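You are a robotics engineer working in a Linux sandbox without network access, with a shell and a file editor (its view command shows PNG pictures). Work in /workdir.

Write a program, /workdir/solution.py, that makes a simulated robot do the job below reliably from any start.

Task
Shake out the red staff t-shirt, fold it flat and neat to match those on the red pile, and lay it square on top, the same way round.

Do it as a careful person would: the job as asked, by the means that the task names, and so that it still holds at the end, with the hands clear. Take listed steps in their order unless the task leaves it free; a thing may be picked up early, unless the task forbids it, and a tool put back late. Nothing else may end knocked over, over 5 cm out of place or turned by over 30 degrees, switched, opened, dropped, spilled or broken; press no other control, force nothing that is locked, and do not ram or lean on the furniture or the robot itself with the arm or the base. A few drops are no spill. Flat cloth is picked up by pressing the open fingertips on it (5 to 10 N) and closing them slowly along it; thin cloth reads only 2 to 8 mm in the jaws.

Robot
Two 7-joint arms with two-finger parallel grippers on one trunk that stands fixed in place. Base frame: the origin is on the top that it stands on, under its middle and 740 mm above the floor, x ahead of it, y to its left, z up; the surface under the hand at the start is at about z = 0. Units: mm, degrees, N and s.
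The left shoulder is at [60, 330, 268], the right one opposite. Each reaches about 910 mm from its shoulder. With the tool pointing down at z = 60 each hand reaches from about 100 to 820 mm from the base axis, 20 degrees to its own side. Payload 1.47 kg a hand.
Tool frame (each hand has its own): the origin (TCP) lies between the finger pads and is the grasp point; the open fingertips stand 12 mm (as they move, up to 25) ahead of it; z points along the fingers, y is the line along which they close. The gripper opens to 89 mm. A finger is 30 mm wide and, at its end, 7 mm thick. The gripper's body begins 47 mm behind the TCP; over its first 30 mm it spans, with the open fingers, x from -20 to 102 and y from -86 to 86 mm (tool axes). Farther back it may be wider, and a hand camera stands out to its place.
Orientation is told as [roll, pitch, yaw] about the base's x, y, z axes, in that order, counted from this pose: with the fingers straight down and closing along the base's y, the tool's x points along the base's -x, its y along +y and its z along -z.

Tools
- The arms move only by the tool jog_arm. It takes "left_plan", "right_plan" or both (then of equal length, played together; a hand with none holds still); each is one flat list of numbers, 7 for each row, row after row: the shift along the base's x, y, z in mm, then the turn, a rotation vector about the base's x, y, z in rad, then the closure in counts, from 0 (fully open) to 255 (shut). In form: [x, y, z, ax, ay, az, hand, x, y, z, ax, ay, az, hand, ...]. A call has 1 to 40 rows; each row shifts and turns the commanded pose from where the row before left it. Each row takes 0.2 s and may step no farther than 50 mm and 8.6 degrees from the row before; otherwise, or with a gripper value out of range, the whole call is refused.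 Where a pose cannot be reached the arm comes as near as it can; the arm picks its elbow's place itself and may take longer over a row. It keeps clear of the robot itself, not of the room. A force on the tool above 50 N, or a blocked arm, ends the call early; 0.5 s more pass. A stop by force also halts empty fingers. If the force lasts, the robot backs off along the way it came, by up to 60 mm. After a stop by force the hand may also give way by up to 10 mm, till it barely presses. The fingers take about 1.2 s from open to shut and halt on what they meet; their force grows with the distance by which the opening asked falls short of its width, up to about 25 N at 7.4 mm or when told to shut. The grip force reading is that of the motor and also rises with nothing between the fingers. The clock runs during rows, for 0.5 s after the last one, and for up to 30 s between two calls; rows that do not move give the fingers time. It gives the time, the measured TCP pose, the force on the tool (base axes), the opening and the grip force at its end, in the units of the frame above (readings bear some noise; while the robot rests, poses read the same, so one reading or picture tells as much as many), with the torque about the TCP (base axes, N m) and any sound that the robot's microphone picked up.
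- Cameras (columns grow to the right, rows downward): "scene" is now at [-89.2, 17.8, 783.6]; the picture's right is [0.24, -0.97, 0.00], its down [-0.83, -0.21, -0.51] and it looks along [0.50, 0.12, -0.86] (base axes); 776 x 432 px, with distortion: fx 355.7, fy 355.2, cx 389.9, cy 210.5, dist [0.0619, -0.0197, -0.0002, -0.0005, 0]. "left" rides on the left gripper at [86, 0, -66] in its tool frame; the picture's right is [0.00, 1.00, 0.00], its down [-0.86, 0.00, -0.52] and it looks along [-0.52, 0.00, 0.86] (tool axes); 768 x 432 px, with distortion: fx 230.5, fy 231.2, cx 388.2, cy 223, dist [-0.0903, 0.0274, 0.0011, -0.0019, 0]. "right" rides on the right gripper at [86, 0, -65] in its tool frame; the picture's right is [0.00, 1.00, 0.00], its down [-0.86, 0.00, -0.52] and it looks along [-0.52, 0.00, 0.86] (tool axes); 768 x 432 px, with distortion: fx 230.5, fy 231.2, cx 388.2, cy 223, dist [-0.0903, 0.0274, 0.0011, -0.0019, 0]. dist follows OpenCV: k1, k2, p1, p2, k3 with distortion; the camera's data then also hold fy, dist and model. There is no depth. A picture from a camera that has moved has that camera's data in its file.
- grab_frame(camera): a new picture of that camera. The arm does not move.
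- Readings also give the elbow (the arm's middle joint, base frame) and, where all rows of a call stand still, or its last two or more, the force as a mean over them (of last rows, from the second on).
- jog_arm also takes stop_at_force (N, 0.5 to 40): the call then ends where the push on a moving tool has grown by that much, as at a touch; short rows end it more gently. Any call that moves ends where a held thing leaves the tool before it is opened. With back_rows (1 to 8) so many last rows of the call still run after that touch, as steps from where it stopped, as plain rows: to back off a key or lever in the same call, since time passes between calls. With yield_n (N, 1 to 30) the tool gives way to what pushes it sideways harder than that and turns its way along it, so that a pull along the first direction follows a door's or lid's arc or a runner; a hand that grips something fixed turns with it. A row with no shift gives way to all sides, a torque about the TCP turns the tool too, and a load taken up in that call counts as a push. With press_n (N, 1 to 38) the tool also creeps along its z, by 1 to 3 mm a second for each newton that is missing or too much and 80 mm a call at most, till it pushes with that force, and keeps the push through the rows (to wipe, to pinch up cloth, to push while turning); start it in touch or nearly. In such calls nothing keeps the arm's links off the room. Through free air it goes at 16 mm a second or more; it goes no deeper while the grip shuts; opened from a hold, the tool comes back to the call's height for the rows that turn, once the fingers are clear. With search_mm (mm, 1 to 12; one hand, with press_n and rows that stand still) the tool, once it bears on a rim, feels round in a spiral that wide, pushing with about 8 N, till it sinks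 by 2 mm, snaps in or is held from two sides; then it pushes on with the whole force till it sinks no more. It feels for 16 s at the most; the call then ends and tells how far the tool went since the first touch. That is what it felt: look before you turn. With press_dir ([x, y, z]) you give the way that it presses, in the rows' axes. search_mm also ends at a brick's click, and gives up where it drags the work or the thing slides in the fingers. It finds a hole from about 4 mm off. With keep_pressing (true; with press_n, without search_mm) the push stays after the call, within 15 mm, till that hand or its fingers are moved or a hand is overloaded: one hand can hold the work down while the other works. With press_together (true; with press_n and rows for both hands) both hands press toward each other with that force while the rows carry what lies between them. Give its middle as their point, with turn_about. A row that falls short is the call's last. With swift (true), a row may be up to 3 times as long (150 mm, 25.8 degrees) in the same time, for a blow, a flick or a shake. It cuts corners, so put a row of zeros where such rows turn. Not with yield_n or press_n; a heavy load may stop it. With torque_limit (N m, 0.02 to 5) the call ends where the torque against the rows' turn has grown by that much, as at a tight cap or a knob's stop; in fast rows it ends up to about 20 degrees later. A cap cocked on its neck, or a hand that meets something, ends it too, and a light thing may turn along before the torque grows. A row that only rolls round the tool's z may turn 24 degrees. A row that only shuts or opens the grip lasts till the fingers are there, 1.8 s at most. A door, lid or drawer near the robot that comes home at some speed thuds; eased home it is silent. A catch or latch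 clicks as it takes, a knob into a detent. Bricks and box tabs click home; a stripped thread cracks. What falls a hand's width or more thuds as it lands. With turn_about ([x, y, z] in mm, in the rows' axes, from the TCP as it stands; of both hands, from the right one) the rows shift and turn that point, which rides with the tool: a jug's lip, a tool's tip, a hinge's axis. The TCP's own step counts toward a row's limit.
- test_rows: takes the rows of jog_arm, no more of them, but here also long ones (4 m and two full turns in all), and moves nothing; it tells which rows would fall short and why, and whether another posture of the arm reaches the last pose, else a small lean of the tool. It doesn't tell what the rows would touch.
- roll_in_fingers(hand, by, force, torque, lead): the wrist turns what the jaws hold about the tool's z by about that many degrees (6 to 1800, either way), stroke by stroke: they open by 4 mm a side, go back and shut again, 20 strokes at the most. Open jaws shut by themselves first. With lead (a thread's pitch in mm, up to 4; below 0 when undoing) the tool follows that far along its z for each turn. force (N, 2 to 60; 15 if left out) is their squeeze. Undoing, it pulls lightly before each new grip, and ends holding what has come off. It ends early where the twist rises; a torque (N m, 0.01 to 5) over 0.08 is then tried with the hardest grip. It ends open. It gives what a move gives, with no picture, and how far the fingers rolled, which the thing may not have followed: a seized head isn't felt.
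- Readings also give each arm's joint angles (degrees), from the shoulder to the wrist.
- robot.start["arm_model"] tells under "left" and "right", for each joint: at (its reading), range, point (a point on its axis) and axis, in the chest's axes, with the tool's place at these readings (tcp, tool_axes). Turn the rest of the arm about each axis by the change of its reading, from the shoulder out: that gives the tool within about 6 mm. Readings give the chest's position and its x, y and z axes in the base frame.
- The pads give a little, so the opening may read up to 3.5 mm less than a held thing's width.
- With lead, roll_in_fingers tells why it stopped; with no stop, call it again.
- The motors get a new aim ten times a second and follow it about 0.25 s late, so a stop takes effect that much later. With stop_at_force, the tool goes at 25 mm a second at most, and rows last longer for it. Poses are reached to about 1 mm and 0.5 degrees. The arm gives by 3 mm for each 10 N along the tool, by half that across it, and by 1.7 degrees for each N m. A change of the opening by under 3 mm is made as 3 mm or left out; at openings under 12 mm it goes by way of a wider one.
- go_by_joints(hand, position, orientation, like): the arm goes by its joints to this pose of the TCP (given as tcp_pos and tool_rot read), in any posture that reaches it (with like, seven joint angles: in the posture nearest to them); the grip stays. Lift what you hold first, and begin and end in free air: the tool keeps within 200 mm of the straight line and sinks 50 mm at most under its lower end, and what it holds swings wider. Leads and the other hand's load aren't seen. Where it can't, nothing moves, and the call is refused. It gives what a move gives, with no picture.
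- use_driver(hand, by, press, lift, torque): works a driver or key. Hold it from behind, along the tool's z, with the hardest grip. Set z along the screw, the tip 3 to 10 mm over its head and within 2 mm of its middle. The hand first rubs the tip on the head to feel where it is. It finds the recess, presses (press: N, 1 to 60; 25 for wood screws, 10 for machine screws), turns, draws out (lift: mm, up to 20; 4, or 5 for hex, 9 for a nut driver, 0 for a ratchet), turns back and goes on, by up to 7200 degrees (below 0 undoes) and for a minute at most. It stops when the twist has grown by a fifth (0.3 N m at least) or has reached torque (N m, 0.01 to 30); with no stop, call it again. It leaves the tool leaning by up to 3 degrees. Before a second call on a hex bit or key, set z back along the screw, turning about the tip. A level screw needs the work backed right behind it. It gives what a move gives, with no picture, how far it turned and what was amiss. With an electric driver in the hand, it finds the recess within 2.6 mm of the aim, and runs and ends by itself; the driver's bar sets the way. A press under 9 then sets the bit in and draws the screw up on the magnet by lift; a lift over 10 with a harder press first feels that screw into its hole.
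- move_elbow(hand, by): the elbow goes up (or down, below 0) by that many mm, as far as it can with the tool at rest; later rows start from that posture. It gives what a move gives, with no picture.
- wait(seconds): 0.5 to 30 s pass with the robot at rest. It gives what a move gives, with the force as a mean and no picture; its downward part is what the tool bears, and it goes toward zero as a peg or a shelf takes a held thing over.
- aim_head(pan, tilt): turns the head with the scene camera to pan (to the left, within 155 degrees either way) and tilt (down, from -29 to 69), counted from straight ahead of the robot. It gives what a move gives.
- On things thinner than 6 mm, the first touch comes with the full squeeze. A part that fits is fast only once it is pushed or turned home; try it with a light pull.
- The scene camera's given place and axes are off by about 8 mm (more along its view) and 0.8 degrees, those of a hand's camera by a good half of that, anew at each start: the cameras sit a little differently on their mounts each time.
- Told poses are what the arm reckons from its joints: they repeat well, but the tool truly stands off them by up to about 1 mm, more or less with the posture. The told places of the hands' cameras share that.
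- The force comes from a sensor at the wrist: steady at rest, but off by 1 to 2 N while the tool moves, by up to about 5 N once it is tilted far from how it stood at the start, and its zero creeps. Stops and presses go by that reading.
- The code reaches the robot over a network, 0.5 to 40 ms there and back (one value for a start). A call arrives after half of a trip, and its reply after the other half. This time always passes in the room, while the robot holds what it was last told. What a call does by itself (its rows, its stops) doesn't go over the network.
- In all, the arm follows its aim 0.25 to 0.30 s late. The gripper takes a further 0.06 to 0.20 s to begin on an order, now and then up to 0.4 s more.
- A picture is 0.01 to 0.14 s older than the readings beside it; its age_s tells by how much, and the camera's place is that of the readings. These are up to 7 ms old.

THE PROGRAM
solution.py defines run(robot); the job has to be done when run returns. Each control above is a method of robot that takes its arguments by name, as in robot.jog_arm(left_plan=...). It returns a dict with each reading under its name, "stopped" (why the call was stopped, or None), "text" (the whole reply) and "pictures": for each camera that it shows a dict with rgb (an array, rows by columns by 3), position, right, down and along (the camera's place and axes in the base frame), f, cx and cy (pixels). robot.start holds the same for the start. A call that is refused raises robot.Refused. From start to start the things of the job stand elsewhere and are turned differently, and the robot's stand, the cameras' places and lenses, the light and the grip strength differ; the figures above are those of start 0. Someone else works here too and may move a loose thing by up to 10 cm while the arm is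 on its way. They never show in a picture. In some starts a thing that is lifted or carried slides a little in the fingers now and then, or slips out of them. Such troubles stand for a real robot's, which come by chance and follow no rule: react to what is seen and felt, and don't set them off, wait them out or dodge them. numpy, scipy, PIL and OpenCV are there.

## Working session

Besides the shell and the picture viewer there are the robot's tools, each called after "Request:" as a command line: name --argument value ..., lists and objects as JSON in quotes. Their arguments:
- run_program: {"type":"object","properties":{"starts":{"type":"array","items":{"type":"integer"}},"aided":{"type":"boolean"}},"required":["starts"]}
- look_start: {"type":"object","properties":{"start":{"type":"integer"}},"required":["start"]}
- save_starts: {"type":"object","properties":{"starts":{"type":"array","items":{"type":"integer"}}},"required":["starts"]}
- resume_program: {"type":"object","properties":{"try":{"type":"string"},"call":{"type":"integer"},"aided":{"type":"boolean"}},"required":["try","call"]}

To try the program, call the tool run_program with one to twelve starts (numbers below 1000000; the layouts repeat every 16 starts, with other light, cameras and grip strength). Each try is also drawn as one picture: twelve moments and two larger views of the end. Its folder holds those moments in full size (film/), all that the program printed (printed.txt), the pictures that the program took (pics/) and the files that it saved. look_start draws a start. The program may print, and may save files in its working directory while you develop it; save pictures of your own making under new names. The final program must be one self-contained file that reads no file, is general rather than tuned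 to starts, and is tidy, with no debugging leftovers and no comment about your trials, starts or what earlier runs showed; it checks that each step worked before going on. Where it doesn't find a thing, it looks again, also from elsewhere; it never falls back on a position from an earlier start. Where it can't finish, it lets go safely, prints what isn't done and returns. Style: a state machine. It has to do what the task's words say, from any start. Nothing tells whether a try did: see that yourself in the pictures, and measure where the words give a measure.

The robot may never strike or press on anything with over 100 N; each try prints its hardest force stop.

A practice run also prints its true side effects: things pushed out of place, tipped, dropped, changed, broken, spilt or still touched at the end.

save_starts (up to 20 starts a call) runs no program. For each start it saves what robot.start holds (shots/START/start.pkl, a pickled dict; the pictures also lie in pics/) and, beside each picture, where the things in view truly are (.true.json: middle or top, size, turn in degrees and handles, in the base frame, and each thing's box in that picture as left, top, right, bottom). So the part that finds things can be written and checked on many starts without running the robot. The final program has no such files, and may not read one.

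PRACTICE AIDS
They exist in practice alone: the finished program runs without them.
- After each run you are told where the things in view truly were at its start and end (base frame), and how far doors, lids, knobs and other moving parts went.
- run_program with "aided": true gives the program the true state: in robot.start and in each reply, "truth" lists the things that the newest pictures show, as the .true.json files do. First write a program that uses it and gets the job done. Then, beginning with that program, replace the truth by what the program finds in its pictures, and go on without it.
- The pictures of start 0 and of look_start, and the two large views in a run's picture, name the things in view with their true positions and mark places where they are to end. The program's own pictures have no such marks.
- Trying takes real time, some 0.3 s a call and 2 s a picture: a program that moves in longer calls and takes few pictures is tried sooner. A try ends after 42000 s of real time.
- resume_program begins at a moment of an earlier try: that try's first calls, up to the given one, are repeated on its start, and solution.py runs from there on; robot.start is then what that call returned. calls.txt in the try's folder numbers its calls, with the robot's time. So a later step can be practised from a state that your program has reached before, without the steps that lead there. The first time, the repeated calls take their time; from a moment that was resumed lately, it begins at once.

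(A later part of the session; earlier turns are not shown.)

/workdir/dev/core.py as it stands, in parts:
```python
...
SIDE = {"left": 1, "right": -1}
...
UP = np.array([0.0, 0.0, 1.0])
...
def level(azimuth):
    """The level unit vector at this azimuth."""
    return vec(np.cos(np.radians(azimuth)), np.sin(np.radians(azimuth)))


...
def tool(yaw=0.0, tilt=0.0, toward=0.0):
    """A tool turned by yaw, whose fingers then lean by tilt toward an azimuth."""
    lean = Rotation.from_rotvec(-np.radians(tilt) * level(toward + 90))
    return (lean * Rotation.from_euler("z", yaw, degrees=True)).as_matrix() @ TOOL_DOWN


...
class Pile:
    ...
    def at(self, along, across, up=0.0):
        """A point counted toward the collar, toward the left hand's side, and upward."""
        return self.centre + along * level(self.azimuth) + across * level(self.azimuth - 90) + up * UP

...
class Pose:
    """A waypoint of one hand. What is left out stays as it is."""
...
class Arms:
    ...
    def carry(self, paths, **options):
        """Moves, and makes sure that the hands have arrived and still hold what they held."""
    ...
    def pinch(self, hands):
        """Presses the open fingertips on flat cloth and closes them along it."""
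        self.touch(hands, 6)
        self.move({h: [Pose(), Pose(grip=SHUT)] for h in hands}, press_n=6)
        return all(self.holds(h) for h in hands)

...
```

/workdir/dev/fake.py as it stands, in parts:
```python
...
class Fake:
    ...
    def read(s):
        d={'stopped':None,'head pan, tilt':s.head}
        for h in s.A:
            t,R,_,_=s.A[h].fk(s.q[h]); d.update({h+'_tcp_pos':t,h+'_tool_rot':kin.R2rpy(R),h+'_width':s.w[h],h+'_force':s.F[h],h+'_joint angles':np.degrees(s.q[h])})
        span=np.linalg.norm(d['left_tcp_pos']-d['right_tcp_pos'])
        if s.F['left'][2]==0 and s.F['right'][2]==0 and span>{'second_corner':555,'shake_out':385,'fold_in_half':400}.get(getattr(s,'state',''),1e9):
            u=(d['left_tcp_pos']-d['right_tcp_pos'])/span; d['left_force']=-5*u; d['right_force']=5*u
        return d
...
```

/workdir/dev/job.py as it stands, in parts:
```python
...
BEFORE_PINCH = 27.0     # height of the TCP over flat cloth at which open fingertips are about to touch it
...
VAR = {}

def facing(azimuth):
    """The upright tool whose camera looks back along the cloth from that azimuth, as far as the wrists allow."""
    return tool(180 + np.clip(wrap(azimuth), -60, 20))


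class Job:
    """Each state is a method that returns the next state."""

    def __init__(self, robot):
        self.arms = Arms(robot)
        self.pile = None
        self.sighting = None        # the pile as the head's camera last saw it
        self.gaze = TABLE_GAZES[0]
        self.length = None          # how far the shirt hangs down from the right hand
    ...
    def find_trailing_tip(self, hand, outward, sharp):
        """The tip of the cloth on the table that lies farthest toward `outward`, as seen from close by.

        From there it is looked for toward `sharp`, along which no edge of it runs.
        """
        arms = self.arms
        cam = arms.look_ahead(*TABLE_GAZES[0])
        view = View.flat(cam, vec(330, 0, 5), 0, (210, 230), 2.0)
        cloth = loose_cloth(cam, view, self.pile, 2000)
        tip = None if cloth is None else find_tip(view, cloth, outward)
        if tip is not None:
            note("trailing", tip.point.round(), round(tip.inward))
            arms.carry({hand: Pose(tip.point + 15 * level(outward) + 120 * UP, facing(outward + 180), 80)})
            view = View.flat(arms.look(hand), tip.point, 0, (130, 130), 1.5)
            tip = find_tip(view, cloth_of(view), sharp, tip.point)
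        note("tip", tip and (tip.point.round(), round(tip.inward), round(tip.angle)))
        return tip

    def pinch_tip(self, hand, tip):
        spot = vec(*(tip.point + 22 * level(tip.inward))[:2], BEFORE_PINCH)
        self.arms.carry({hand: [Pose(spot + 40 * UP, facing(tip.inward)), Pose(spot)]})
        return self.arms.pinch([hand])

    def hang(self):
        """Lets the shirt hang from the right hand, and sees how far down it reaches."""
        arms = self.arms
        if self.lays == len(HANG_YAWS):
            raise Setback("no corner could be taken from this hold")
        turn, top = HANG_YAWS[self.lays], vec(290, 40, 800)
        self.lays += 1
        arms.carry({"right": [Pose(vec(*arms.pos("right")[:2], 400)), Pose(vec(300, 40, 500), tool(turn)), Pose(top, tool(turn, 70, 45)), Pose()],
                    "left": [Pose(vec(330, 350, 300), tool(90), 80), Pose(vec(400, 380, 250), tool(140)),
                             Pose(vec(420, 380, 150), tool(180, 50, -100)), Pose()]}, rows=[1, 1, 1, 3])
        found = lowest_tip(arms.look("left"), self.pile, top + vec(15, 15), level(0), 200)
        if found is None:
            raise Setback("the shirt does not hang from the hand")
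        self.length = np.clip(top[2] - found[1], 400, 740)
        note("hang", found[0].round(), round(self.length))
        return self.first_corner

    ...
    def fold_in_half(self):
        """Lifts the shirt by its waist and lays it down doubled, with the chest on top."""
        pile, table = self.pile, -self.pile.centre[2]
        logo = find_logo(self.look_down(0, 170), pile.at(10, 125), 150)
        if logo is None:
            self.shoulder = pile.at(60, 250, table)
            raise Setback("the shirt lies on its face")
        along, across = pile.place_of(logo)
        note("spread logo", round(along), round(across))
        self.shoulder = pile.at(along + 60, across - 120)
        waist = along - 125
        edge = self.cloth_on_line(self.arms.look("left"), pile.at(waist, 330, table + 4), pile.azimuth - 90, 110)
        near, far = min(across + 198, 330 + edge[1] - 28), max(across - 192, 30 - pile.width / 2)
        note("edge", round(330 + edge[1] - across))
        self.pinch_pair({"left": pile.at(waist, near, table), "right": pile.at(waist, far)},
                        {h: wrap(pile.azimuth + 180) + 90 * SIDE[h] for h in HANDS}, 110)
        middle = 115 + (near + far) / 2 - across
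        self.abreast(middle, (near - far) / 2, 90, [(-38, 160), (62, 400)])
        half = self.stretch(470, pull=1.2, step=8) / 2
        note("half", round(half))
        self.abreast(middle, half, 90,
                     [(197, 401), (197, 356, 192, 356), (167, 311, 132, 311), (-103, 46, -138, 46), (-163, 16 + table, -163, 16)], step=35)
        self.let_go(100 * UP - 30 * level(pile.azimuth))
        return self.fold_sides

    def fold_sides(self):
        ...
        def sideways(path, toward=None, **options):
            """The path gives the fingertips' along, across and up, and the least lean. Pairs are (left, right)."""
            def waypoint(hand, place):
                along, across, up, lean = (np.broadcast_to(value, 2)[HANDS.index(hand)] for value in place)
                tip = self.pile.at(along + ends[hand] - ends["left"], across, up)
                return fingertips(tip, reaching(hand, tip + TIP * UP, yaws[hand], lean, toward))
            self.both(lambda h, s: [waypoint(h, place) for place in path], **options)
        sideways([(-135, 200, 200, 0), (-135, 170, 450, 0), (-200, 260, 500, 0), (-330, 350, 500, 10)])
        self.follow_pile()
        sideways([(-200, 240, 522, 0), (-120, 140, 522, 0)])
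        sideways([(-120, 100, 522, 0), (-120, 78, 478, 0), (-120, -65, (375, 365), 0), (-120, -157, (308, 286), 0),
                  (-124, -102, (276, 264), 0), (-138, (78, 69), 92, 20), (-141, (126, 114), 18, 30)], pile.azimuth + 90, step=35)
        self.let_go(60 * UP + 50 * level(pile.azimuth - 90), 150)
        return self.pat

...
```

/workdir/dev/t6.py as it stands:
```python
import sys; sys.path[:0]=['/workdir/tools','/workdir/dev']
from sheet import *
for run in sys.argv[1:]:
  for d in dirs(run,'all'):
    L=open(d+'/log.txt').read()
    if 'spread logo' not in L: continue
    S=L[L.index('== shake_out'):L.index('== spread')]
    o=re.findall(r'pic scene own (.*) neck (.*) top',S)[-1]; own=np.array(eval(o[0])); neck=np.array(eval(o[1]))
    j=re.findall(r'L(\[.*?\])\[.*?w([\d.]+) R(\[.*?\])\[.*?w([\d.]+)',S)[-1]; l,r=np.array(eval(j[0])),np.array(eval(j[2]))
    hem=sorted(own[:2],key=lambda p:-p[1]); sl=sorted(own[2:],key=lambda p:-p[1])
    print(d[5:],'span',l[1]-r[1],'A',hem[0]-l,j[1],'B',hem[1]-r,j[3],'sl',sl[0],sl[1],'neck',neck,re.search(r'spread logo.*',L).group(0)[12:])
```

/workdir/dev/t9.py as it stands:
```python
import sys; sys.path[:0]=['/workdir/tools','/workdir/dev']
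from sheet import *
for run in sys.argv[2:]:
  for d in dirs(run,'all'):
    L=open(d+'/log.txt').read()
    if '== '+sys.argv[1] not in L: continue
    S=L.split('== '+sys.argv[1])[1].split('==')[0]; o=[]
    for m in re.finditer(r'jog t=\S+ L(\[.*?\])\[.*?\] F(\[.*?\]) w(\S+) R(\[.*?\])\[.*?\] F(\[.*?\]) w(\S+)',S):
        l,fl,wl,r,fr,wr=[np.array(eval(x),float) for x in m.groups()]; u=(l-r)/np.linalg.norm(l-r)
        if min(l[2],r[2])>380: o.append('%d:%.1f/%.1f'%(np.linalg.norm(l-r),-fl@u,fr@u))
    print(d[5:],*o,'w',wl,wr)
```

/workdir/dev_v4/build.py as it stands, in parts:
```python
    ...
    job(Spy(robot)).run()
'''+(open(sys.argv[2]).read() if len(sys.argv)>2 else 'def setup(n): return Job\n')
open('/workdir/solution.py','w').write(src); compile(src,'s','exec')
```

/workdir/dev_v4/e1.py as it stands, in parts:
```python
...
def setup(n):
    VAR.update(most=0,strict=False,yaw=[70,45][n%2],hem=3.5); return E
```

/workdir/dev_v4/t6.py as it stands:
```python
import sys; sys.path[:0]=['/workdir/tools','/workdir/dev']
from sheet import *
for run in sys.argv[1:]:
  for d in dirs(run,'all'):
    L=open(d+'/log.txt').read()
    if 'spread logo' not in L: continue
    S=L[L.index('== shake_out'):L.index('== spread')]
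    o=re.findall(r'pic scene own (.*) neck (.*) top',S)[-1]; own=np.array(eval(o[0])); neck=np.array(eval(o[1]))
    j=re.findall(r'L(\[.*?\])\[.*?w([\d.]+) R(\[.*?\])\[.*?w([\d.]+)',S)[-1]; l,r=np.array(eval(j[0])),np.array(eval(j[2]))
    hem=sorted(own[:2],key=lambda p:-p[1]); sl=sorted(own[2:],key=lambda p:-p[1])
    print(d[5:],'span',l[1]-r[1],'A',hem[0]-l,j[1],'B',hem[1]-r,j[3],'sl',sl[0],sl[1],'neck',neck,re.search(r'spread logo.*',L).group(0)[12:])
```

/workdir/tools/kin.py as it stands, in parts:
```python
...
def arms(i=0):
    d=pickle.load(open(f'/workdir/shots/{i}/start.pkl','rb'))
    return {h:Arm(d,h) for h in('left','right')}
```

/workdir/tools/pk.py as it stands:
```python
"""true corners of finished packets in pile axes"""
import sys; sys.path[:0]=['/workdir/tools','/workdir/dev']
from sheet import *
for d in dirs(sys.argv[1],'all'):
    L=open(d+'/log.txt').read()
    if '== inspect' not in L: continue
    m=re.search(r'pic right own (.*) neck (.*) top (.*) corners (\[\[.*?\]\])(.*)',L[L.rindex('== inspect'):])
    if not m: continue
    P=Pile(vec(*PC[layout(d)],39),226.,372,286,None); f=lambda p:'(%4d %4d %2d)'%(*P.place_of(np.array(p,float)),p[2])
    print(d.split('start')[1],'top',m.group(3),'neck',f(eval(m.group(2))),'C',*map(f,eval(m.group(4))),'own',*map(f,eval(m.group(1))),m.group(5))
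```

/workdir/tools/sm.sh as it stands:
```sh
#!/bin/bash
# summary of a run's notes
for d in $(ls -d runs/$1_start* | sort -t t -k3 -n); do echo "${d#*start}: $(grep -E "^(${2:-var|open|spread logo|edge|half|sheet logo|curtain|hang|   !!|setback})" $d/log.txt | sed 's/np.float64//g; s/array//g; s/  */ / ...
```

View /workdir/viz/a.png

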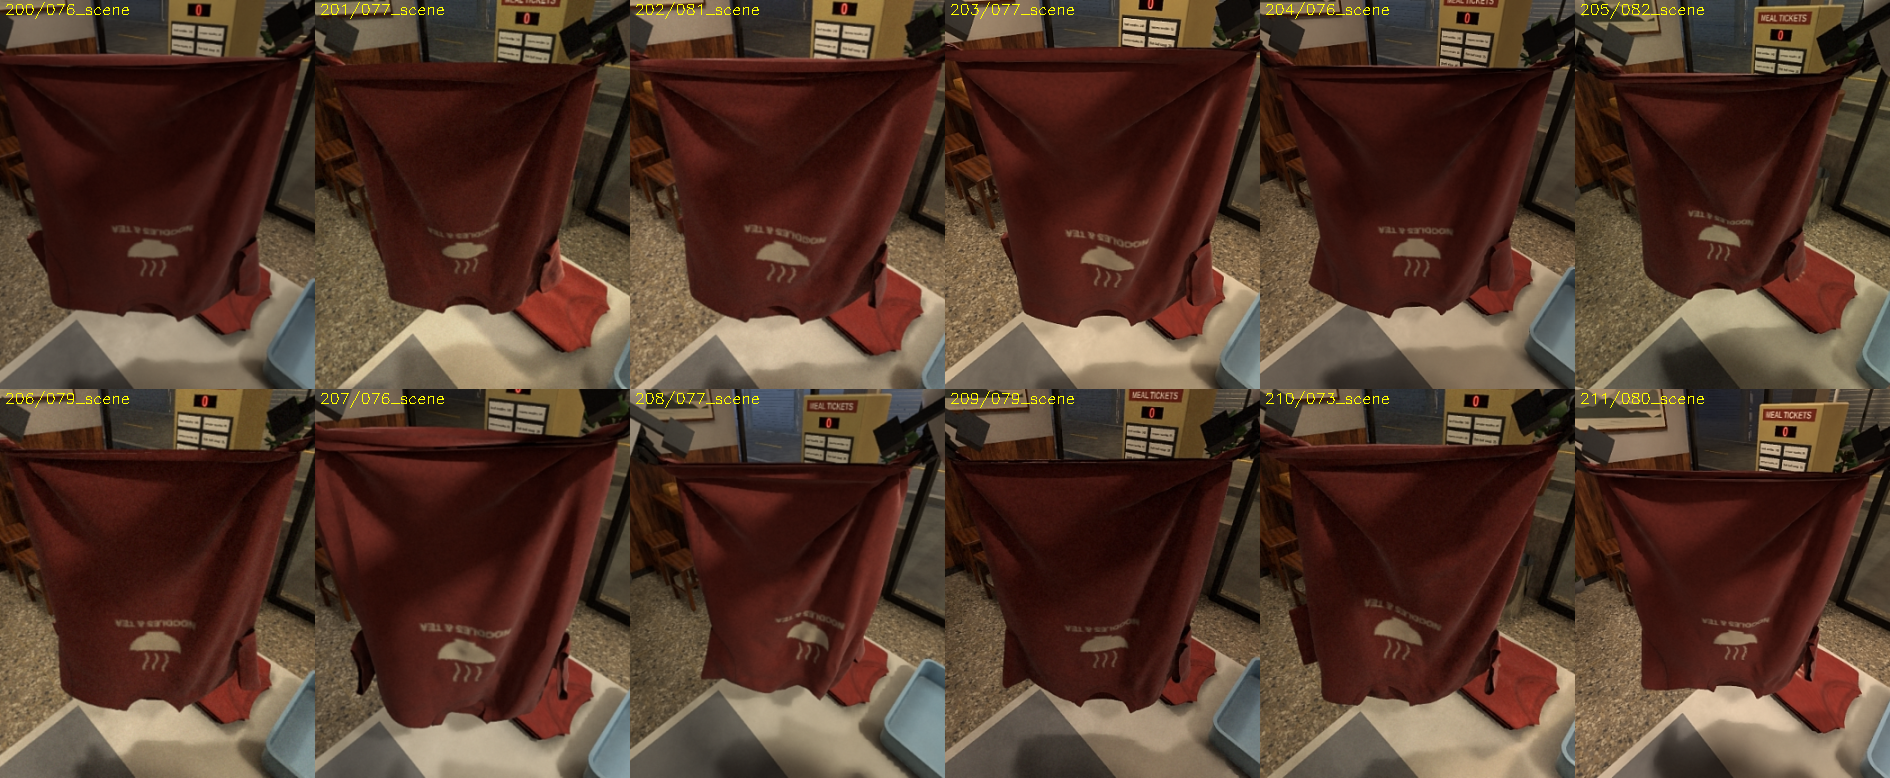

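```bash
cd /workdir && rm -rf dev_v5 && cp -r dev dev_v5 && python - <<'E'
p='dev/job.py'; s=open(p).read()
def rep(a,b):
    global s
    assert a in s,a
    s=s.replace(a,b)
old=s[s.index('    def pinch_tip'):s.index('    def hang(')]
rep(old,'''    def pinch_tip(self, hand, tip):
        """Pinches a corner with the jaws closing across the hem, so that the hem is not gathered."""
        hem = tip.inward - VAR.get("skew", 55) * SIDE[hand]
        spot = tip.point + VAR.get("a", 17) * level(hem) + VAR.get("b", 28) * level(hem + 90 * SIDE[hand])
        spot[2] = BEFORE_PINCH
        self.arms.carry({hand: [Pose(spot + 40 * UP, tool(hem + 180), VAR.get("grip", 80)), Pose(spot)]})
        return self.arms.pinch([hand])

''')
old=s[s.index('def facing'):s.index('class Job')]
rep(old,'')
rep('facing(outward + 180), 80','tool(outward), 80')
rep('''(-120, 100, 522, 0), (-120, 78, 478, 0), (-120, -65, (375, 365), 0), (-120, -157, (308, 286), 0),
                  (-124, -102, (276, 264), 0), (-138, (78, 69), 92, 20), (-141, (126, 114), 18, 30)]''',
'''(AL, 100, 522, 0), (AL, 78, 478, 0), (AL, -65, 360 + DZ / 2, 0), (AL, -157, 274 + DZ, 0),
                  (AL - 6, -102, 258 + DZ / 2, 0), (-134, (77, 70), 92, 20), (-139, (124, 116), 18, 30)]''')
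rep('''        sideways([(-200, 240, 522, 0), (-120, 140, 522, 0)])''','''        AL, DZ = VAR.get("al", -110), VAR.get("dz", 15)
        sideways([(-200, 240, 522, 0), (AL, 140, 522, 0)])''')
rep('waist = along - 125','waist = along - 128')
rep('self.shoulder = pile.at(60, 250, table)','self.shoulder = pile.at(45, 190, table)')
rep('self.shoulder = pile.at(along + 60, across - 120)','self.shoulder = pile.at(along, min(across - 60, 90))')
rep('''near, far = min(across + 198, 330 + edge[1] - 28), max(across - 192, 30 - pile.width / 2)''','''near, far = min(across + 198, 330 + edge[1] - 28), max(across - 192, 330 + edge[1] - 420, 30 - pile.width / 2)''')
open(p,'w').write(s)
open('dev/e2.py','w').write('''def setup(n):
    VAR.update([dict(),dict(grip=125,b=22),dict(skew=30,grip=110,a=19,b=12)][n%3],most=0)
    VAR.update([dict(),dict(al=-104,dz=28)][n%2]); return Job
''')
E
python dev/fake.py | grep -v ^The | cut -c1-130; python dev/build.py dev dev/e2.py
```

```text
survey         left  | e  0 z455 q1  67 m 21/7 | e  0 z455 q1  67 m 21/7 | e  0 z455 q1  67 m 21/7 | e  0 z455 q1  67 m 21/7 | e  
survey         right | e  0 z481 q1  64 m  9/7 | e  0 z475 q1  66 m  9/7 | e  0 z483 q1  61 m  9/7 | e  0 z488 q1  57 m  9/7 | e  
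grab           right | e  0 z527 q1  55 m 43/7 | e  0 z530 q1  49 m 37/7 | e  0 z548 q1  49 m 38/7 | e  0 z557 q1  57 m 44/4 | e  
hang           left  | e  0 z482 q1  39 m 27/7 | e  0 z482 q1  39 m 27/7 | e  0 z482 q1  39 m 27/7 | e  0 z482 q1  39 m 27/7 | e  
hang           right | e  0 z533 q1  60 m 43/7 | e  0 z537 q1  57 m 37/7 | e  0 z553 q1  53 m 38/7 | e  0 z557 q1  57 m 45/7 | e  
first_corner   left  | e  0 z492 q1  34 m 12/4 | e  0 z492 q1  34 m 12/4 | e  0 z492 q1  34 m 12/4 | e  0 z492 q1  34 m 12/4 | e  
first_corner   right | e  0 z537 q1  77 m 29/7 | e  0 z537 q1  73 m 28/7 | e  0 z538 q1  68 m 26/7 | e  0 z538 q1  69 m 26/7 | e  
second_corner  left  | e  0 z448 q1  29 m 36/4 | e  0 z448 q1  29 m 36/4 | e  0 z448 q1  29 m 36/4 | e  0 z448 q1  29 m 36/4 | e  
second_corner  right | e  0 z427 q1 127 m 21/7 | e  0 z430 q1 131 m 20/7 | e  0 z434 q1 121 m 15/7 | e  0 z433 q1  98 m 18/7 | e  
shake_out      left  | e  0 z500 q1  21 m 50/4 | e  0 z500 q1  21 m 50/4 | e  0 z500 q1  21 m 50/4 | e  0 z500 q1  21 m 50/4 | e  
shake_out      right | e  0 z499 q1  20 m 33/4 | e  0 z499 q1  20 m 33/4 | e  0 z499 q1  20 m 33/4 | e  0 z499 q1  20 m 33/4 | e  
spread         left  | e  0 z525 q1  15 m 49/4 | e  0 z515 q1  15 m 57/4 | e  0 z524 q1  15 m 53/4 | e  0 z498 q1  16 m 42/4 | e  
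spread         right | e  0 z390 q1  31 m 27/7 | e  0 z368 q1  31 m 23/7 | e  0 z403 q1  31 m 19/7 | e  0 z420 q1  32 m 19/7 | e  
fold_in_half   left  | e  0 z545 q1  53 m 35/4 | e  0 z535 q1  57 m 43/4 | e  0 z537 q1  65 m 42/4 | e  0 z544 q1  72 m 34/4 | e  
fold_in_half   right | e  0 z389 q1  23 m 31/7 | e  0 z400 q1  18 m 26/7 | e  0 z410 q1  15 m 21/7 | e  0 z484 q1  18 m 22/7 | e  
fold_sides     left  | e  0 z415 q1  55 m 33/7 | e  0 z348 q1  48 m 43/4 | e  0 z355 q1  50 m 42/4 | e  0 z426 q1  68 m 35/4 | e  
fold_sides     right | e  0 z545 q1  33 m 21/4 | e  0 z539 q1  27 m 21/4 | e  0 z519 q1  25 m 12/4 | e  0 z460 q1  29 m  2/4 | e  
pat            left  | e  0 z478 q1  47 m 21/4 | e  0 z518 q1  42 m 27/4 | e  0 z508 q1  44 m 25/4 | e  0 z443 q1  69 m 19/4 | e  
pat            right | e  0 z431 q1  20 m 29/4 | e  0 z425 q1  16 m 28/4 | e  0 z431 q1  10 m 18/4 | e  0 z485 q1  22 m 11/4 | e  
inspect        right | e  0 z449 q1  32 m  2/7 | e  0 z444 q1  30 m  0/7 | e  0 z447 q1  29 m  0/7 | e  0 z502 q1  35 m  3/7 | e  
inspect        left  | e  0 z473 q1  38 m 18/7 | e  0 z484 q1  37 m 17/7 | e  0 z476 q1  44 m 22/7 | e  0 z419 q1  71 m 19/4 | e  
```

Request:
run_program --starts '[176,177,178,179,180,181,182,183,184,185,186,187]' --aided true

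```text
start 176: the program ran to its end; ended at 204 s after 120 calls; force stops 0; side effects: none; picture: runs/030_start176/film.png
truly, at the start (base frame, mm): red staff t-shirt middle [350.0, 86.0, 46.0], its own corners (two of the hem, then the upper outer ends) [[355.0, -21.0, 2.0], [357.0, 16.0, 1.0], [428.0, 18.0, 30.0], [416.0, 12.0, 4.0]], the middle of its top edge [344.0, 148.0, 80.0], 12% lying open; folded staff t-shirt middle [538.0, -194.0, 29.0], turned 136.0 degrees; folded staff t-shirt middle [537.0, -201.0, 9.0], turned 134.0 degrees; laundry basket middle [286.0, -463.0, 45.0], turned 135.0 degrees
truly, at the end (base frame, mm): red staff t-shirt middle [539.0, -189.0, 52.0], its own corners (two of the hem, then the upper outer ends) [[467.0, -292.0, 41.0], [409.0, -234.0, 44.0], [504.0, -267.0, 59.0], [466.0, -203.0, 40.0]], the middle of its top edge [425.0, -333.0, 41.0], 29% lying open; laundry basket middle [286.0, -463.0, 45.0], turned 135.0 degrees
The shirt lies folded on the pile.

start 177: the program ran to its end; ended at 214 s after 118 calls; force stops 0; side effects: none; picture: runs/030_start177/film.png
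truly, at the start (base frame, mm): red staff t-shirt middle [433.0, 37.0, 46.0], its own corners (two of the hem, then the upper outer ends) [[473.0, -62.0, 2.0], [463.0, -27.0, 1.0], [530.0, -2.0, 30.0], [519.0, -12.0, 4.0]], the middle of its top edge [406.0, 94.0, 79.0], 12% lying open; folded staff t-shirt middle [574.0, -229.0, 29.0], turned 136.0 degrees; folded staff t-shirt middle [573.0, -236.0, 9.0], turned 134.0 degrees
truly, at the end (base frame, mm): red staff t-shirt middle [585.0, -209.0, 54.0], its own corners (two of the hem, then the upper outer ends) [[487.0, -253.0, 49.0], [394.0, -243.0, 41.0], [571.0, -265.0, 51.0], [513.0, -253.0, 40.0]], the middle of its top edge [466.0, -336.0, 43.0], 26% lying open; laundry basket middle [322.0, -499.0, 45.0], turned 135.0 degrees
The shirt lies folded on the pile.

start 178: the program ran to its end; ended at 216 s after 123 calls; force stops 0; side effects: none; picture: runs/030_start178/film.png
truly, at the start (base frame, mm): red staff t-shirt middle [337.0, 5.0, 46.0], its own corners (two of the hem, then the upper outer ends) [[350.0, -101.0, 2.0], [349.0, -64.0, 1.0], [420.0, -58.0, 30.0], [408.0, -65.0, 4.0]], the middle of its top edge [327.0, 66.0, 80.0], 12% lying open; folded staff t-shirt middle [538.0, -265.0, 29.0], turned 136.0 degrees; folded staff t-shirt middle [537.0, -272.0, 9.0], turned 134.0 degrees
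truly, at the end (base frame, mm): red staff t-shirt middle [552.0, -246.0, 52.0], its own corners (two of the hem, then the upper outer ends) [[487.0, -324.0, 50.0], [403.0, -283.0, 58.0], [496.0, -307.0, 59.0], [474.0, -240.0, 40.0]], the middle of its top edge [441.0, -395.0, 41.0], 29% lying open; laundry basket middle [286.0, -534.0, 45.0], turned 135.0 degrees; folded staff t-shirt middle [538.0, -265.0, 29.0], turned 136.0 degrees
The shirt lies folded on the pile.

start 179: the program ran to its end; ended at 209 s after 120 calls; force stops 0; side effects: none; picture: runs/030_start179/film.png
truly, at the start (base frame, mm): red staff t-shirt middle [275.0, 6.0, 46.0], its own corners (two of the hem, then the upper outer ends) [[284.0, -100.0, 2.0], [285.0, -64.0, 1.0], [356.0, -60.0, 30.0], [343.0, -67.0, 4.0]], the middle of its top edge [268.0, 68.0, 80.0], 12% lying open; folded staff t-shirt middle [467.0, -265.0, 29.0], turned 136.0 degrees; folded staff t-shirt middle [467.0, -272.0, 9.0], turned 134.0 degrees; laundry basket middle [216.0, -534.0, 45.0], turned 135.0 degrees
truly, at the end (base frame, mm): red staff t-shirt middle [467.0, -255.0, 52.0], its own corners (two of the hem, then the upper outer ends) [[423.0, -388.0, 51.0], [361.0, -321.0, 51.0], [405.0, -316.0, 52.0], [401.0, -261.0, 40.0]], the middle of its top edge [340.0, -387.0, 41.0], 31% lying open; laundry basket middle [216.0, -534.0, 45.0], turned 135.0 degrees; folded staff t-shirt middle [467.0, -265.0, 29.0], turned 136.0 degrees; folded staff t-shirt middle [467.0, -272.0, 9.0], turned 134.0 degrees
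The shirt lies folded on the pile.

start 180: the program ran to its end; ended at 207 s after 114 calls; force stops 0; side effects: none; picture: runs/030_start180/film.png
truly, at the start (base frame, mm): red staff t-shirt middle [343.0, 74.0, 46.0], its own corners (two of the hem, then the upper outer ends) [[370.0, -29.0, 2.0], [365.0, 7.0, 1.0], [434.0, 23.0, 30.0], [423.0, 14.0, 4.0]], the middle of its top edge [325.0, 133.0, 80.0], 12% lying open; folded staff t-shirt middle [538.0, -194.0, 29.0], turned 136.0 degrees; folded staff t-shirt middle [537.0, -201.0, 9.0], turned 134.0 degrees
truly, at the end (base frame, mm): red staff t-shirt middle [540.0, -178.0, 51.0], its own corners (two of the hem, then the upper outer ends) [[476.0, -268.0, 42.0], [417.0, -234.0, 47.0], [488.0, -255.0, 52.0], [458.0, -160.0, 40.0]], the middle of its top edge [424.0, -331.0, 41.0], 29% lying open; laundry basket middle [286.0, -463.0, 45.0], turned 135.0 degrees
The shirt lies folded on the pile.

start 181: the program ran to its end; ended at 212 s after 119 calls; force stops 0; side effects: none; picture: runs/030_start181/film.png
truly, at the start (base frame, mm): red staff t-shirt middle [344.0, 85.0, 46.0], its own corners (two of the hem, then the upper outer ends) [[350.0, -22.0, 2.0], [352.0, 14.0, 1.0], [423.0, 17.0, 30.0], [411.0, 11.0, 4.0]], the middle of its top edge [338.0, 146.0, 80.0], 12% lying open; folded staff t-shirt middle [538.0, -194.0, 29.0], turned 136.0 degrees; folded staff t-shirt middle [537.0, -201.0, 9.0], turned 134.0 degrees
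truly, at the end (base frame, mm): red staff t-shirt middle [542.0, -183.0, 52.0], its own corners (two of the hem, then the upper outer ends) [[496.0, -307.0, 43.0], [405.0, -193.0, 53.0], [487.0, -257.0, 44.0], [472.0, -195.0, 40.0]], the middle of its top edge [415.0, -322.0, 41.0], 30% lying open; laundry basket middle [286.0, -463.0, 45.0], turned 135.0 degrees
The shirt lies folded on the pile.

start 182: the program ran to its end; ended at 214 s after 116 calls; force stops 0; side effects: none; picture: runs/030_start182/film.png
truly, at the start (base frame, mm): red staff t-shirt middle [303.0, 53.0, 47.0], its own corners (two of the hem, then the upper outer ends) [[366.0, -34.0, 2.0], [347.0, -2.0, 1.0], [406.0, 39.0, 30.0], [399.0, 26.0, 4.0]], the middle of its top edge [264.0, 101.0, 81.0], 12% lying open; folded staff t-shirt middle [538.0, -194.0, 29.0], turned 136.0 degrees; folded staff t-shirt middle [537.0, -201.0, 9.0], turned 134.0 degrees; laundry basket middle [286.0, -463.0, 45.0], turned 135.0 degrees
truly, at the end (base frame, mm): red staff t-shirt middle [532.0, -183.0, 52.0], its own corners (two of the hem, then the upper outer ends) [[477.0, -292.0, 51.0], [436.0, -233.0, 57.0], [441.0, -178.0, 52.0], [455.0, -199.0, 40.0]], the middle of its top edge [396.0, -307.0, 41.0], 29% lying open; laundry basket middle [286.0, -463.0, 45.0], turned 135.0 degrees
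The shirt lies folded on the pile.

start 183: the program ran to its end; ended at 219 s after 119 calls; force stops 0; side effects: none; picture: runs/030_start183/film.png
truly, at the start (base frame, mm): red staff t-shirt middle [309.0, 57.0, 46.0], its own corners (two of the hem, then the upper outer ends) [[347.0, -43.0, 2.0], [337.0, -8.0, 1.0], [405.0, 16.0, 30.0], [395.0, 6.0, 4.0]], the middle of its top edge [285.0, 114.0, 80.0], 12% lying open; folded staff t-shirt middle [538.0, -194.0, 29.0], turned 136.0 degrees; folded staff t-shirt middle [537.0, -201.0, 9.0], turned 134.0 degrees
truly, at the end (base frame, mm): red staff t-shirt middle [546.0, -193.0, 53.0], its own corners (two of the hem, then the upper outer ends) [[497.0, -294.0, 47.0], [445.0, -249.0, 52.0], [482.0, -262.0, 44.0], [470.0, -217.0, 40.0]], the middle of its top edge [400.0, -319.0, 41.0], 31% lying open; laundry basket middle [286.0, -463.0, 45.0], turned 135.0 degrees
The shirt lies folded on the pile.

start 184: the program ran to its end; ended at 222 s after 119 calls; force stops 0; side effects: none; picture: runs/030_start184/film.png
truly, at the start (base frame, mm): red staff t-shirt middle [327.0, 61.0, 46.0], its own corners (two of the hem, then the upper outer ends) [[332.0, -46.0, 2.0], [334.0, -9.0, 1.0], [406.0, -8.0, 30.0], [393.0, -14.0, 4.0]], the middle of its top edge [321.0, 122.0, 80.0], 12% lying open; folded staff t-shirt middle [538.0, -194.0, 29.0], turned 136.0 degrees; folded staff t-shirt middle [537.0, -201.0, 9.0], turned 134.0 degrees
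truly, at the end (base frame, mm): red staff t-shirt middle [530.0, -188.0, 53.0], its own corners (two of the hem, then the upper outer ends) [[464.0, -306.0, 44.0], [424.0, -246.0, 51.0], [492.0, -253.0, 45.0], [433.0, -192.0, 40.0]], the middle of its top edge [399.0, -322.0, 38.0], 28% lying open; laundry basket middle [286.0, -463.0, 45.0], turned 135.0 degrees
The shirt lies folded on the pile.

start 185: the program ran to its end; ended at 212 s after 123 calls; force stops 0; side effects: none; picture: runs/030_start185/film.png
truly, at the start (base frame, mm): red staff t-shirt middle [287.0, 7.0, 46.0], its own corners (two of the hem, then the upper outer ends) [[311.0, -97.0, 2.0], [307.0, -61.0, 1.0], [377.0, -46.0, 30.0], [365.0, -55.0, 4.0]], the middle of its top edge [270.0, 67.0, 80.0], 12% lying open; folded staff t-shirt middle [467.0, -265.0, 29.0], turned 136.0 degrees; folded staff t-shirt middle [467.0, -272.0, 9.0], turned 134.0 degrees
truly, at the end (base frame, mm): red staff t-shirt middle [468.0, -256.0, 52.0], its own corners (two of the hem, then the upper outer ends) [[421.0, -382.0, 45.0], [354.0, -305.0, 50.0], [420.0, -321.0, 44.0], [389.0, -270.0, 40.0]], the middle of its top edge [339.0, -388.0, 41.0], 29% lying open; laundry basket middle [216.0, -534.0, 45.0], turned 135.0 degrees; folded staff t-shirt middle [468.0, -265.0, 29.0], turned 136.0 degrees; folded staff t-shirt middle [467.0, -272.0, 9.0], turned 134.0 degrees
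The shirt lies folded on the pile.

start 186: the program ran to its end; ended at 202 s after 114 calls; force stops 0; side effects: none; picture: runs/030_start186/film.png
truly, at the start (base frame, mm): red staff t-shirt middle [352.0, 38.0, 46.0], its own corners (two of the hem, then the upper outer ends) [[388.0, -62.0, 2.0], [379.0, -27.0, 1.0], [447.0, -5.0, 30.0], [436.0, -14.0, 4.0]], the middle of its top edge [328.0, 96.0, 79.0], 12% lying open; folded staff t-shirt middle [503.0, -229.0, 29.0], turned 136.0 degrees; folded staff t-shirt middle [502.0, -236.0, 9.0], turned 134.0 degrees
truly, at the end (base frame, mm): red staff t-shirt middle [505.0, -222.0, 51.0], its own corners (two of the hem, then the upper outer ends) [[445.0, -315.0, 44.0], [363.0, -259.0, 45.0], [475.0, -275.0, 59.0], [425.0, -245.0, 40.0]], the middle of its top edge [369.0, -349.0, 41.0], 30% lying open; laundry basket middle [251.0, -499.0, 45.0], turned 135.0 degrees; folded staff t-shirt middle [503.0, -229.0, 29.0], turned 136.0 degrees
The shirt lies folded on the pile.

start 187: the program ran to its end; ended at 209 s after 119 calls; force stops 0; side effects: none; picture: runs/030_start187/film.png
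truly, at the start (base frame, mm): red staff t-shirt middle [322.0, 81.0, 46.0], its own corners (two of the hem, then the upper outer ends) [[350.0, -23.0, 2.0], [344.0, 14.0, 1.0], [414.0, 30.0, 30.0], [402.0, 22.0, 4.0]], the middle of its top edge [303.0, 139.0, 80.0], 12% lying open; folded staff t-shirt middle [538.0, -194.0, 29.0], turned 136.0 degrees; folded staff t-shirt middle [537.0, -201.0, 9.0], turned 134.0 degrees; laundry basket middle [286.0, -463.0, 45.0], turned 135.0 degrees
truly, at the end (base frame, mm): red staff t-shirt middle [534.0, -190.0, 51.0], its own corners (two of the hem, then the upper outer ends) [[479.0, -314.0, 41.0], [416.0, -215.0, 59.0], [485.0, -264.0, 45.0], [454.0, -191.0, 40.0]], the middle of its top edge [407.0, -325.0, 41.0], 29% lying open; laundry basket middle [286.0, -463.0, 45.0], turned 135.0 degrees
The shirt lies folded on the pile.
```

```bash
cd /workdir; tools/sm.sh 030 "hang|curtain|open|setback|spread logo|edge|half|sheet logo|packet" | cut -c1-330; python tools/pk.py 030 | cut -c1-110; python dev/t6.py 030;  python tools/sheet.py viz/c.png 6 60 0.8 230,200,10 030 all inspect:right:-2; python tools/sheet.py viz/a.png 6 raw 0.9 220,0,570,432 030 all shake_out:scene:0
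```

```text
176: hang 539;curtain 569 d370);open 456 1.0 True;spread logo 44 129;edge 232;half 213;sheet logo -62 116 ends -188 156;packet [5. 4.] 8 2 overhang 9 logo [22. -5.];
177: hang 530;curtain 520 d357);open 396 0.97 True;spread logo 34 138;edge 192;half 213;sheet logo -72 122 ends -176 138;packet [-7. 6.] -11 -1 overhang 6 logo [-5. -7.];
178: hang 539;hang 545;curtain 535 d346);open 446 1.0 True;spread logo 50 136;edge 229;half 214;sheet logo -60 112 ends -178 151;packet [-10. 7.] 24 9 overhang 22 logo [ 8. -6.];
179: hang 548;curtain 578 d366);open 456 1.0 True;spread logo 66 104;edge 244;half 211;sheet logo -62 123 ends -188 150;packet [4. 6.] 7 10 overhang 11 logo [25. 7.];
180: hang 536;curtain 526 d364);open 436 1.0 True;spread logo 32 131;edge 219;half 211;sheet logo -58 116 ends -182 151;packet [1. 9.] 12 1 overhang 9 logo [18. 1.];
181: hang 533;curtain 543 d365);open 446 1.0 True;spread logo 48 134;edge 224;half 218;sheet logo -63 113 ends -184 151;packet [7. 3.] 11 18 overhang 12 logo [18. 4.];
182: hang 527;curtain 537 d369);open 426 1.0 True;spread logo 47 116;edge 217;half 214;sheet logo -62 119 ends -188 157;packet [5. 9.] 9 9 overhang 14 logo [30. 5.];
183: hang 533;curtain 543 d342);open 436 1.0 True;spread logo 37 116;edge 245;half 210;sheet logo -62 115 ends -188 152;packet [ 5. -1.] 17 18 overhang 13 logo [33. 4.];
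184: hang 530;curtain 540 d354);open 446 1.0 True;spread logo 47 112;edge 228;half 218;sheet logo -59 115 ends -186 157;packet [6. 9.] 5 3 overhang 10 logo [33. -8.];
185: hang 554;curtain 564 d347);open 446 1.0 True;spread logo 57 104;edge 242;half 212;sheet logo -68 113 ends -188 151;packet [5. 3.] 11 8 overhang 10 logo [22. 4.];
186: hang 533;curtain 523 d343);open 426 1.0 True;spread logo 51 129;edge 217;half 214;sheet logo -64 113 ends -186 158;packet [3. 7.] 7 20 overhang 16 logo [24. 3.];
187: hang 545;curtain 555 d348);open 456 1.0 True;spread logo 54 122;edge 236;half 211;sheet logo -60 112 ends -185 158;packet [7. 5.] 4 10 overhang 10 logo [28. 2.];
176 top 77.0 neck ( 178  -15 41) C (-170  135 61) ( 158  141 49) ( 167 -138 45) (-177 -109 50) own ( 119  -17 
177 top 86.0 neck ( 151    3 43) C (-175  136 49) ( 134  135 53) ( 147 -133 49) (-171 -101 46) own (  77   45 
178 top 74.0 neck ( 160  -20 41) C (-177  136 47) ( 156  132 59) ( 153 -138 50) (-205 -111 54) own (  77   -4 
179 top 78.0 neck ( 175    6 41) C (-175  139 58) ( 158  137 44) ( 163 -134 49) (-178 -124 54) own ( 119  -53 
180 top 73.0 neck ( 177  -13 41) C (-174  137 62) ( 152  136 68) ( 169 -125 59) (-188 -119 56) own (  96   -6 
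181 top 97.0 neck ( 177    0 41) C (-179  134 58) ( 157  142 47) ( 155 -147 40) (-145 -136 63) own ( 110  -48 
182 top 83.0 neck ( 179   23 41) C (-173  136 62) ( 155  144 51) ( 168 -132 39) (-158 -128 48) own ( 112  -24 
183 top 82.0 neck ( 185   12 41) C (-169  134 58) ( 168  135 62) ( 161 -152 35) (-160 -137 52) own ( 100  -39 
184 top 84.0 neck ( 188   11 38) C (-174  134 52) ( 169  133 58) ( 175 -132 30) (-158 -100 57) own ( 131  -24 
185 top 78.0 neck ( 177    6 41) C (-175  140 52) ( 159  144 42) ( 158 -145 36) (-182 -107 61) own ( 116  -48 
186 top 73.0 neck ( 179   13 41) C (-172  138 56) ( 159  142 50) ( 168 -142 46) (-172 -122 54) own ( 102  -18 
187 top 73.0 neck ( 185    3 41) C (-172  137 55) ( 168  141 54) ( 174 -137 43) (-160 -124 47) own ( 127  -40 
030_start176 span 456 A [ 24  14 -12] 4.4 B [ 18 -22  -5] 4.0 sl [402 236 222] [ 337 -231  205] neck [364  -2 116] 44 129
030_start177 span 397 A [0 6 0] 4.9 B [ 24 -22  -9] 4.1 sl [369 187 270] [ 330 -207  214] neck [368  27 130] 34 138
030_start178 span 443 A [18 16 -7] 4.0 B [ 26 -24  -9] 3.6 sl [377 256 226] [ 323 -241  213] neck [365  -4 119] 50 136
030_start179 span 457 A [18 16 -7] 3.1 B [ 13 -14  -6] 4.0 sl [357 234 198] [ 337 -247  207] neck [359 -20 101] 66 104
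030_start180 span 435 A [ 30  12 -20] 4.8 B [ 23 -25  -7] 4.0 sl [414 211 244] [ 330 -228  220] neck [354  10 136] 32 131
030_start181 span 445 A [ 14  17 -30] 4.0 B [ 26 -20 -11] 4.0 sl [423 206 225] [ 335 -223  205] neck [355   9 117] 48 134
030_start182 span 428 A [ 26  16 -12] 3.9 B [ 15 -18  -4] 4.7 sl [423 202 222] [ 342 -228  209] neck [369  11 118] 47 116
030_start183 span 438 A [19 15 -8] 4.2 B [ 21 -10 -12] 4.2 sl [334 221 225] [ 352 -238  222] neck [356   0 129] 37 116
030_start184 span 447 A [17 11 -8] 4.0 B [ 25 -16 -13] 4.4 sl [367 251 214] [ 337 -239  209] neck [360   2 112] 47 112
030_start185 span 447 A [ 5 16  3] 3.2 B [  9 -22   1] 4.0 sl [393 238 204] [ 346 -243  208] neck [362 -21 107] 57 104
030_start186 span 429 A [11 19  1] 3.7 B [ 12 -20   0] 4.4 sl [349 226 220] [ 343 -226  218] neck [361   2 128] 51 129
030_start187 span 456 A [14 10 -7] 4.8 B [ 27 -24  -9] 4.0 sl [344 238 213] [ 339 -237  207] neck [352  -1 116] 54 122
(738, 1926, 3)
(778, 1890, 3)
```

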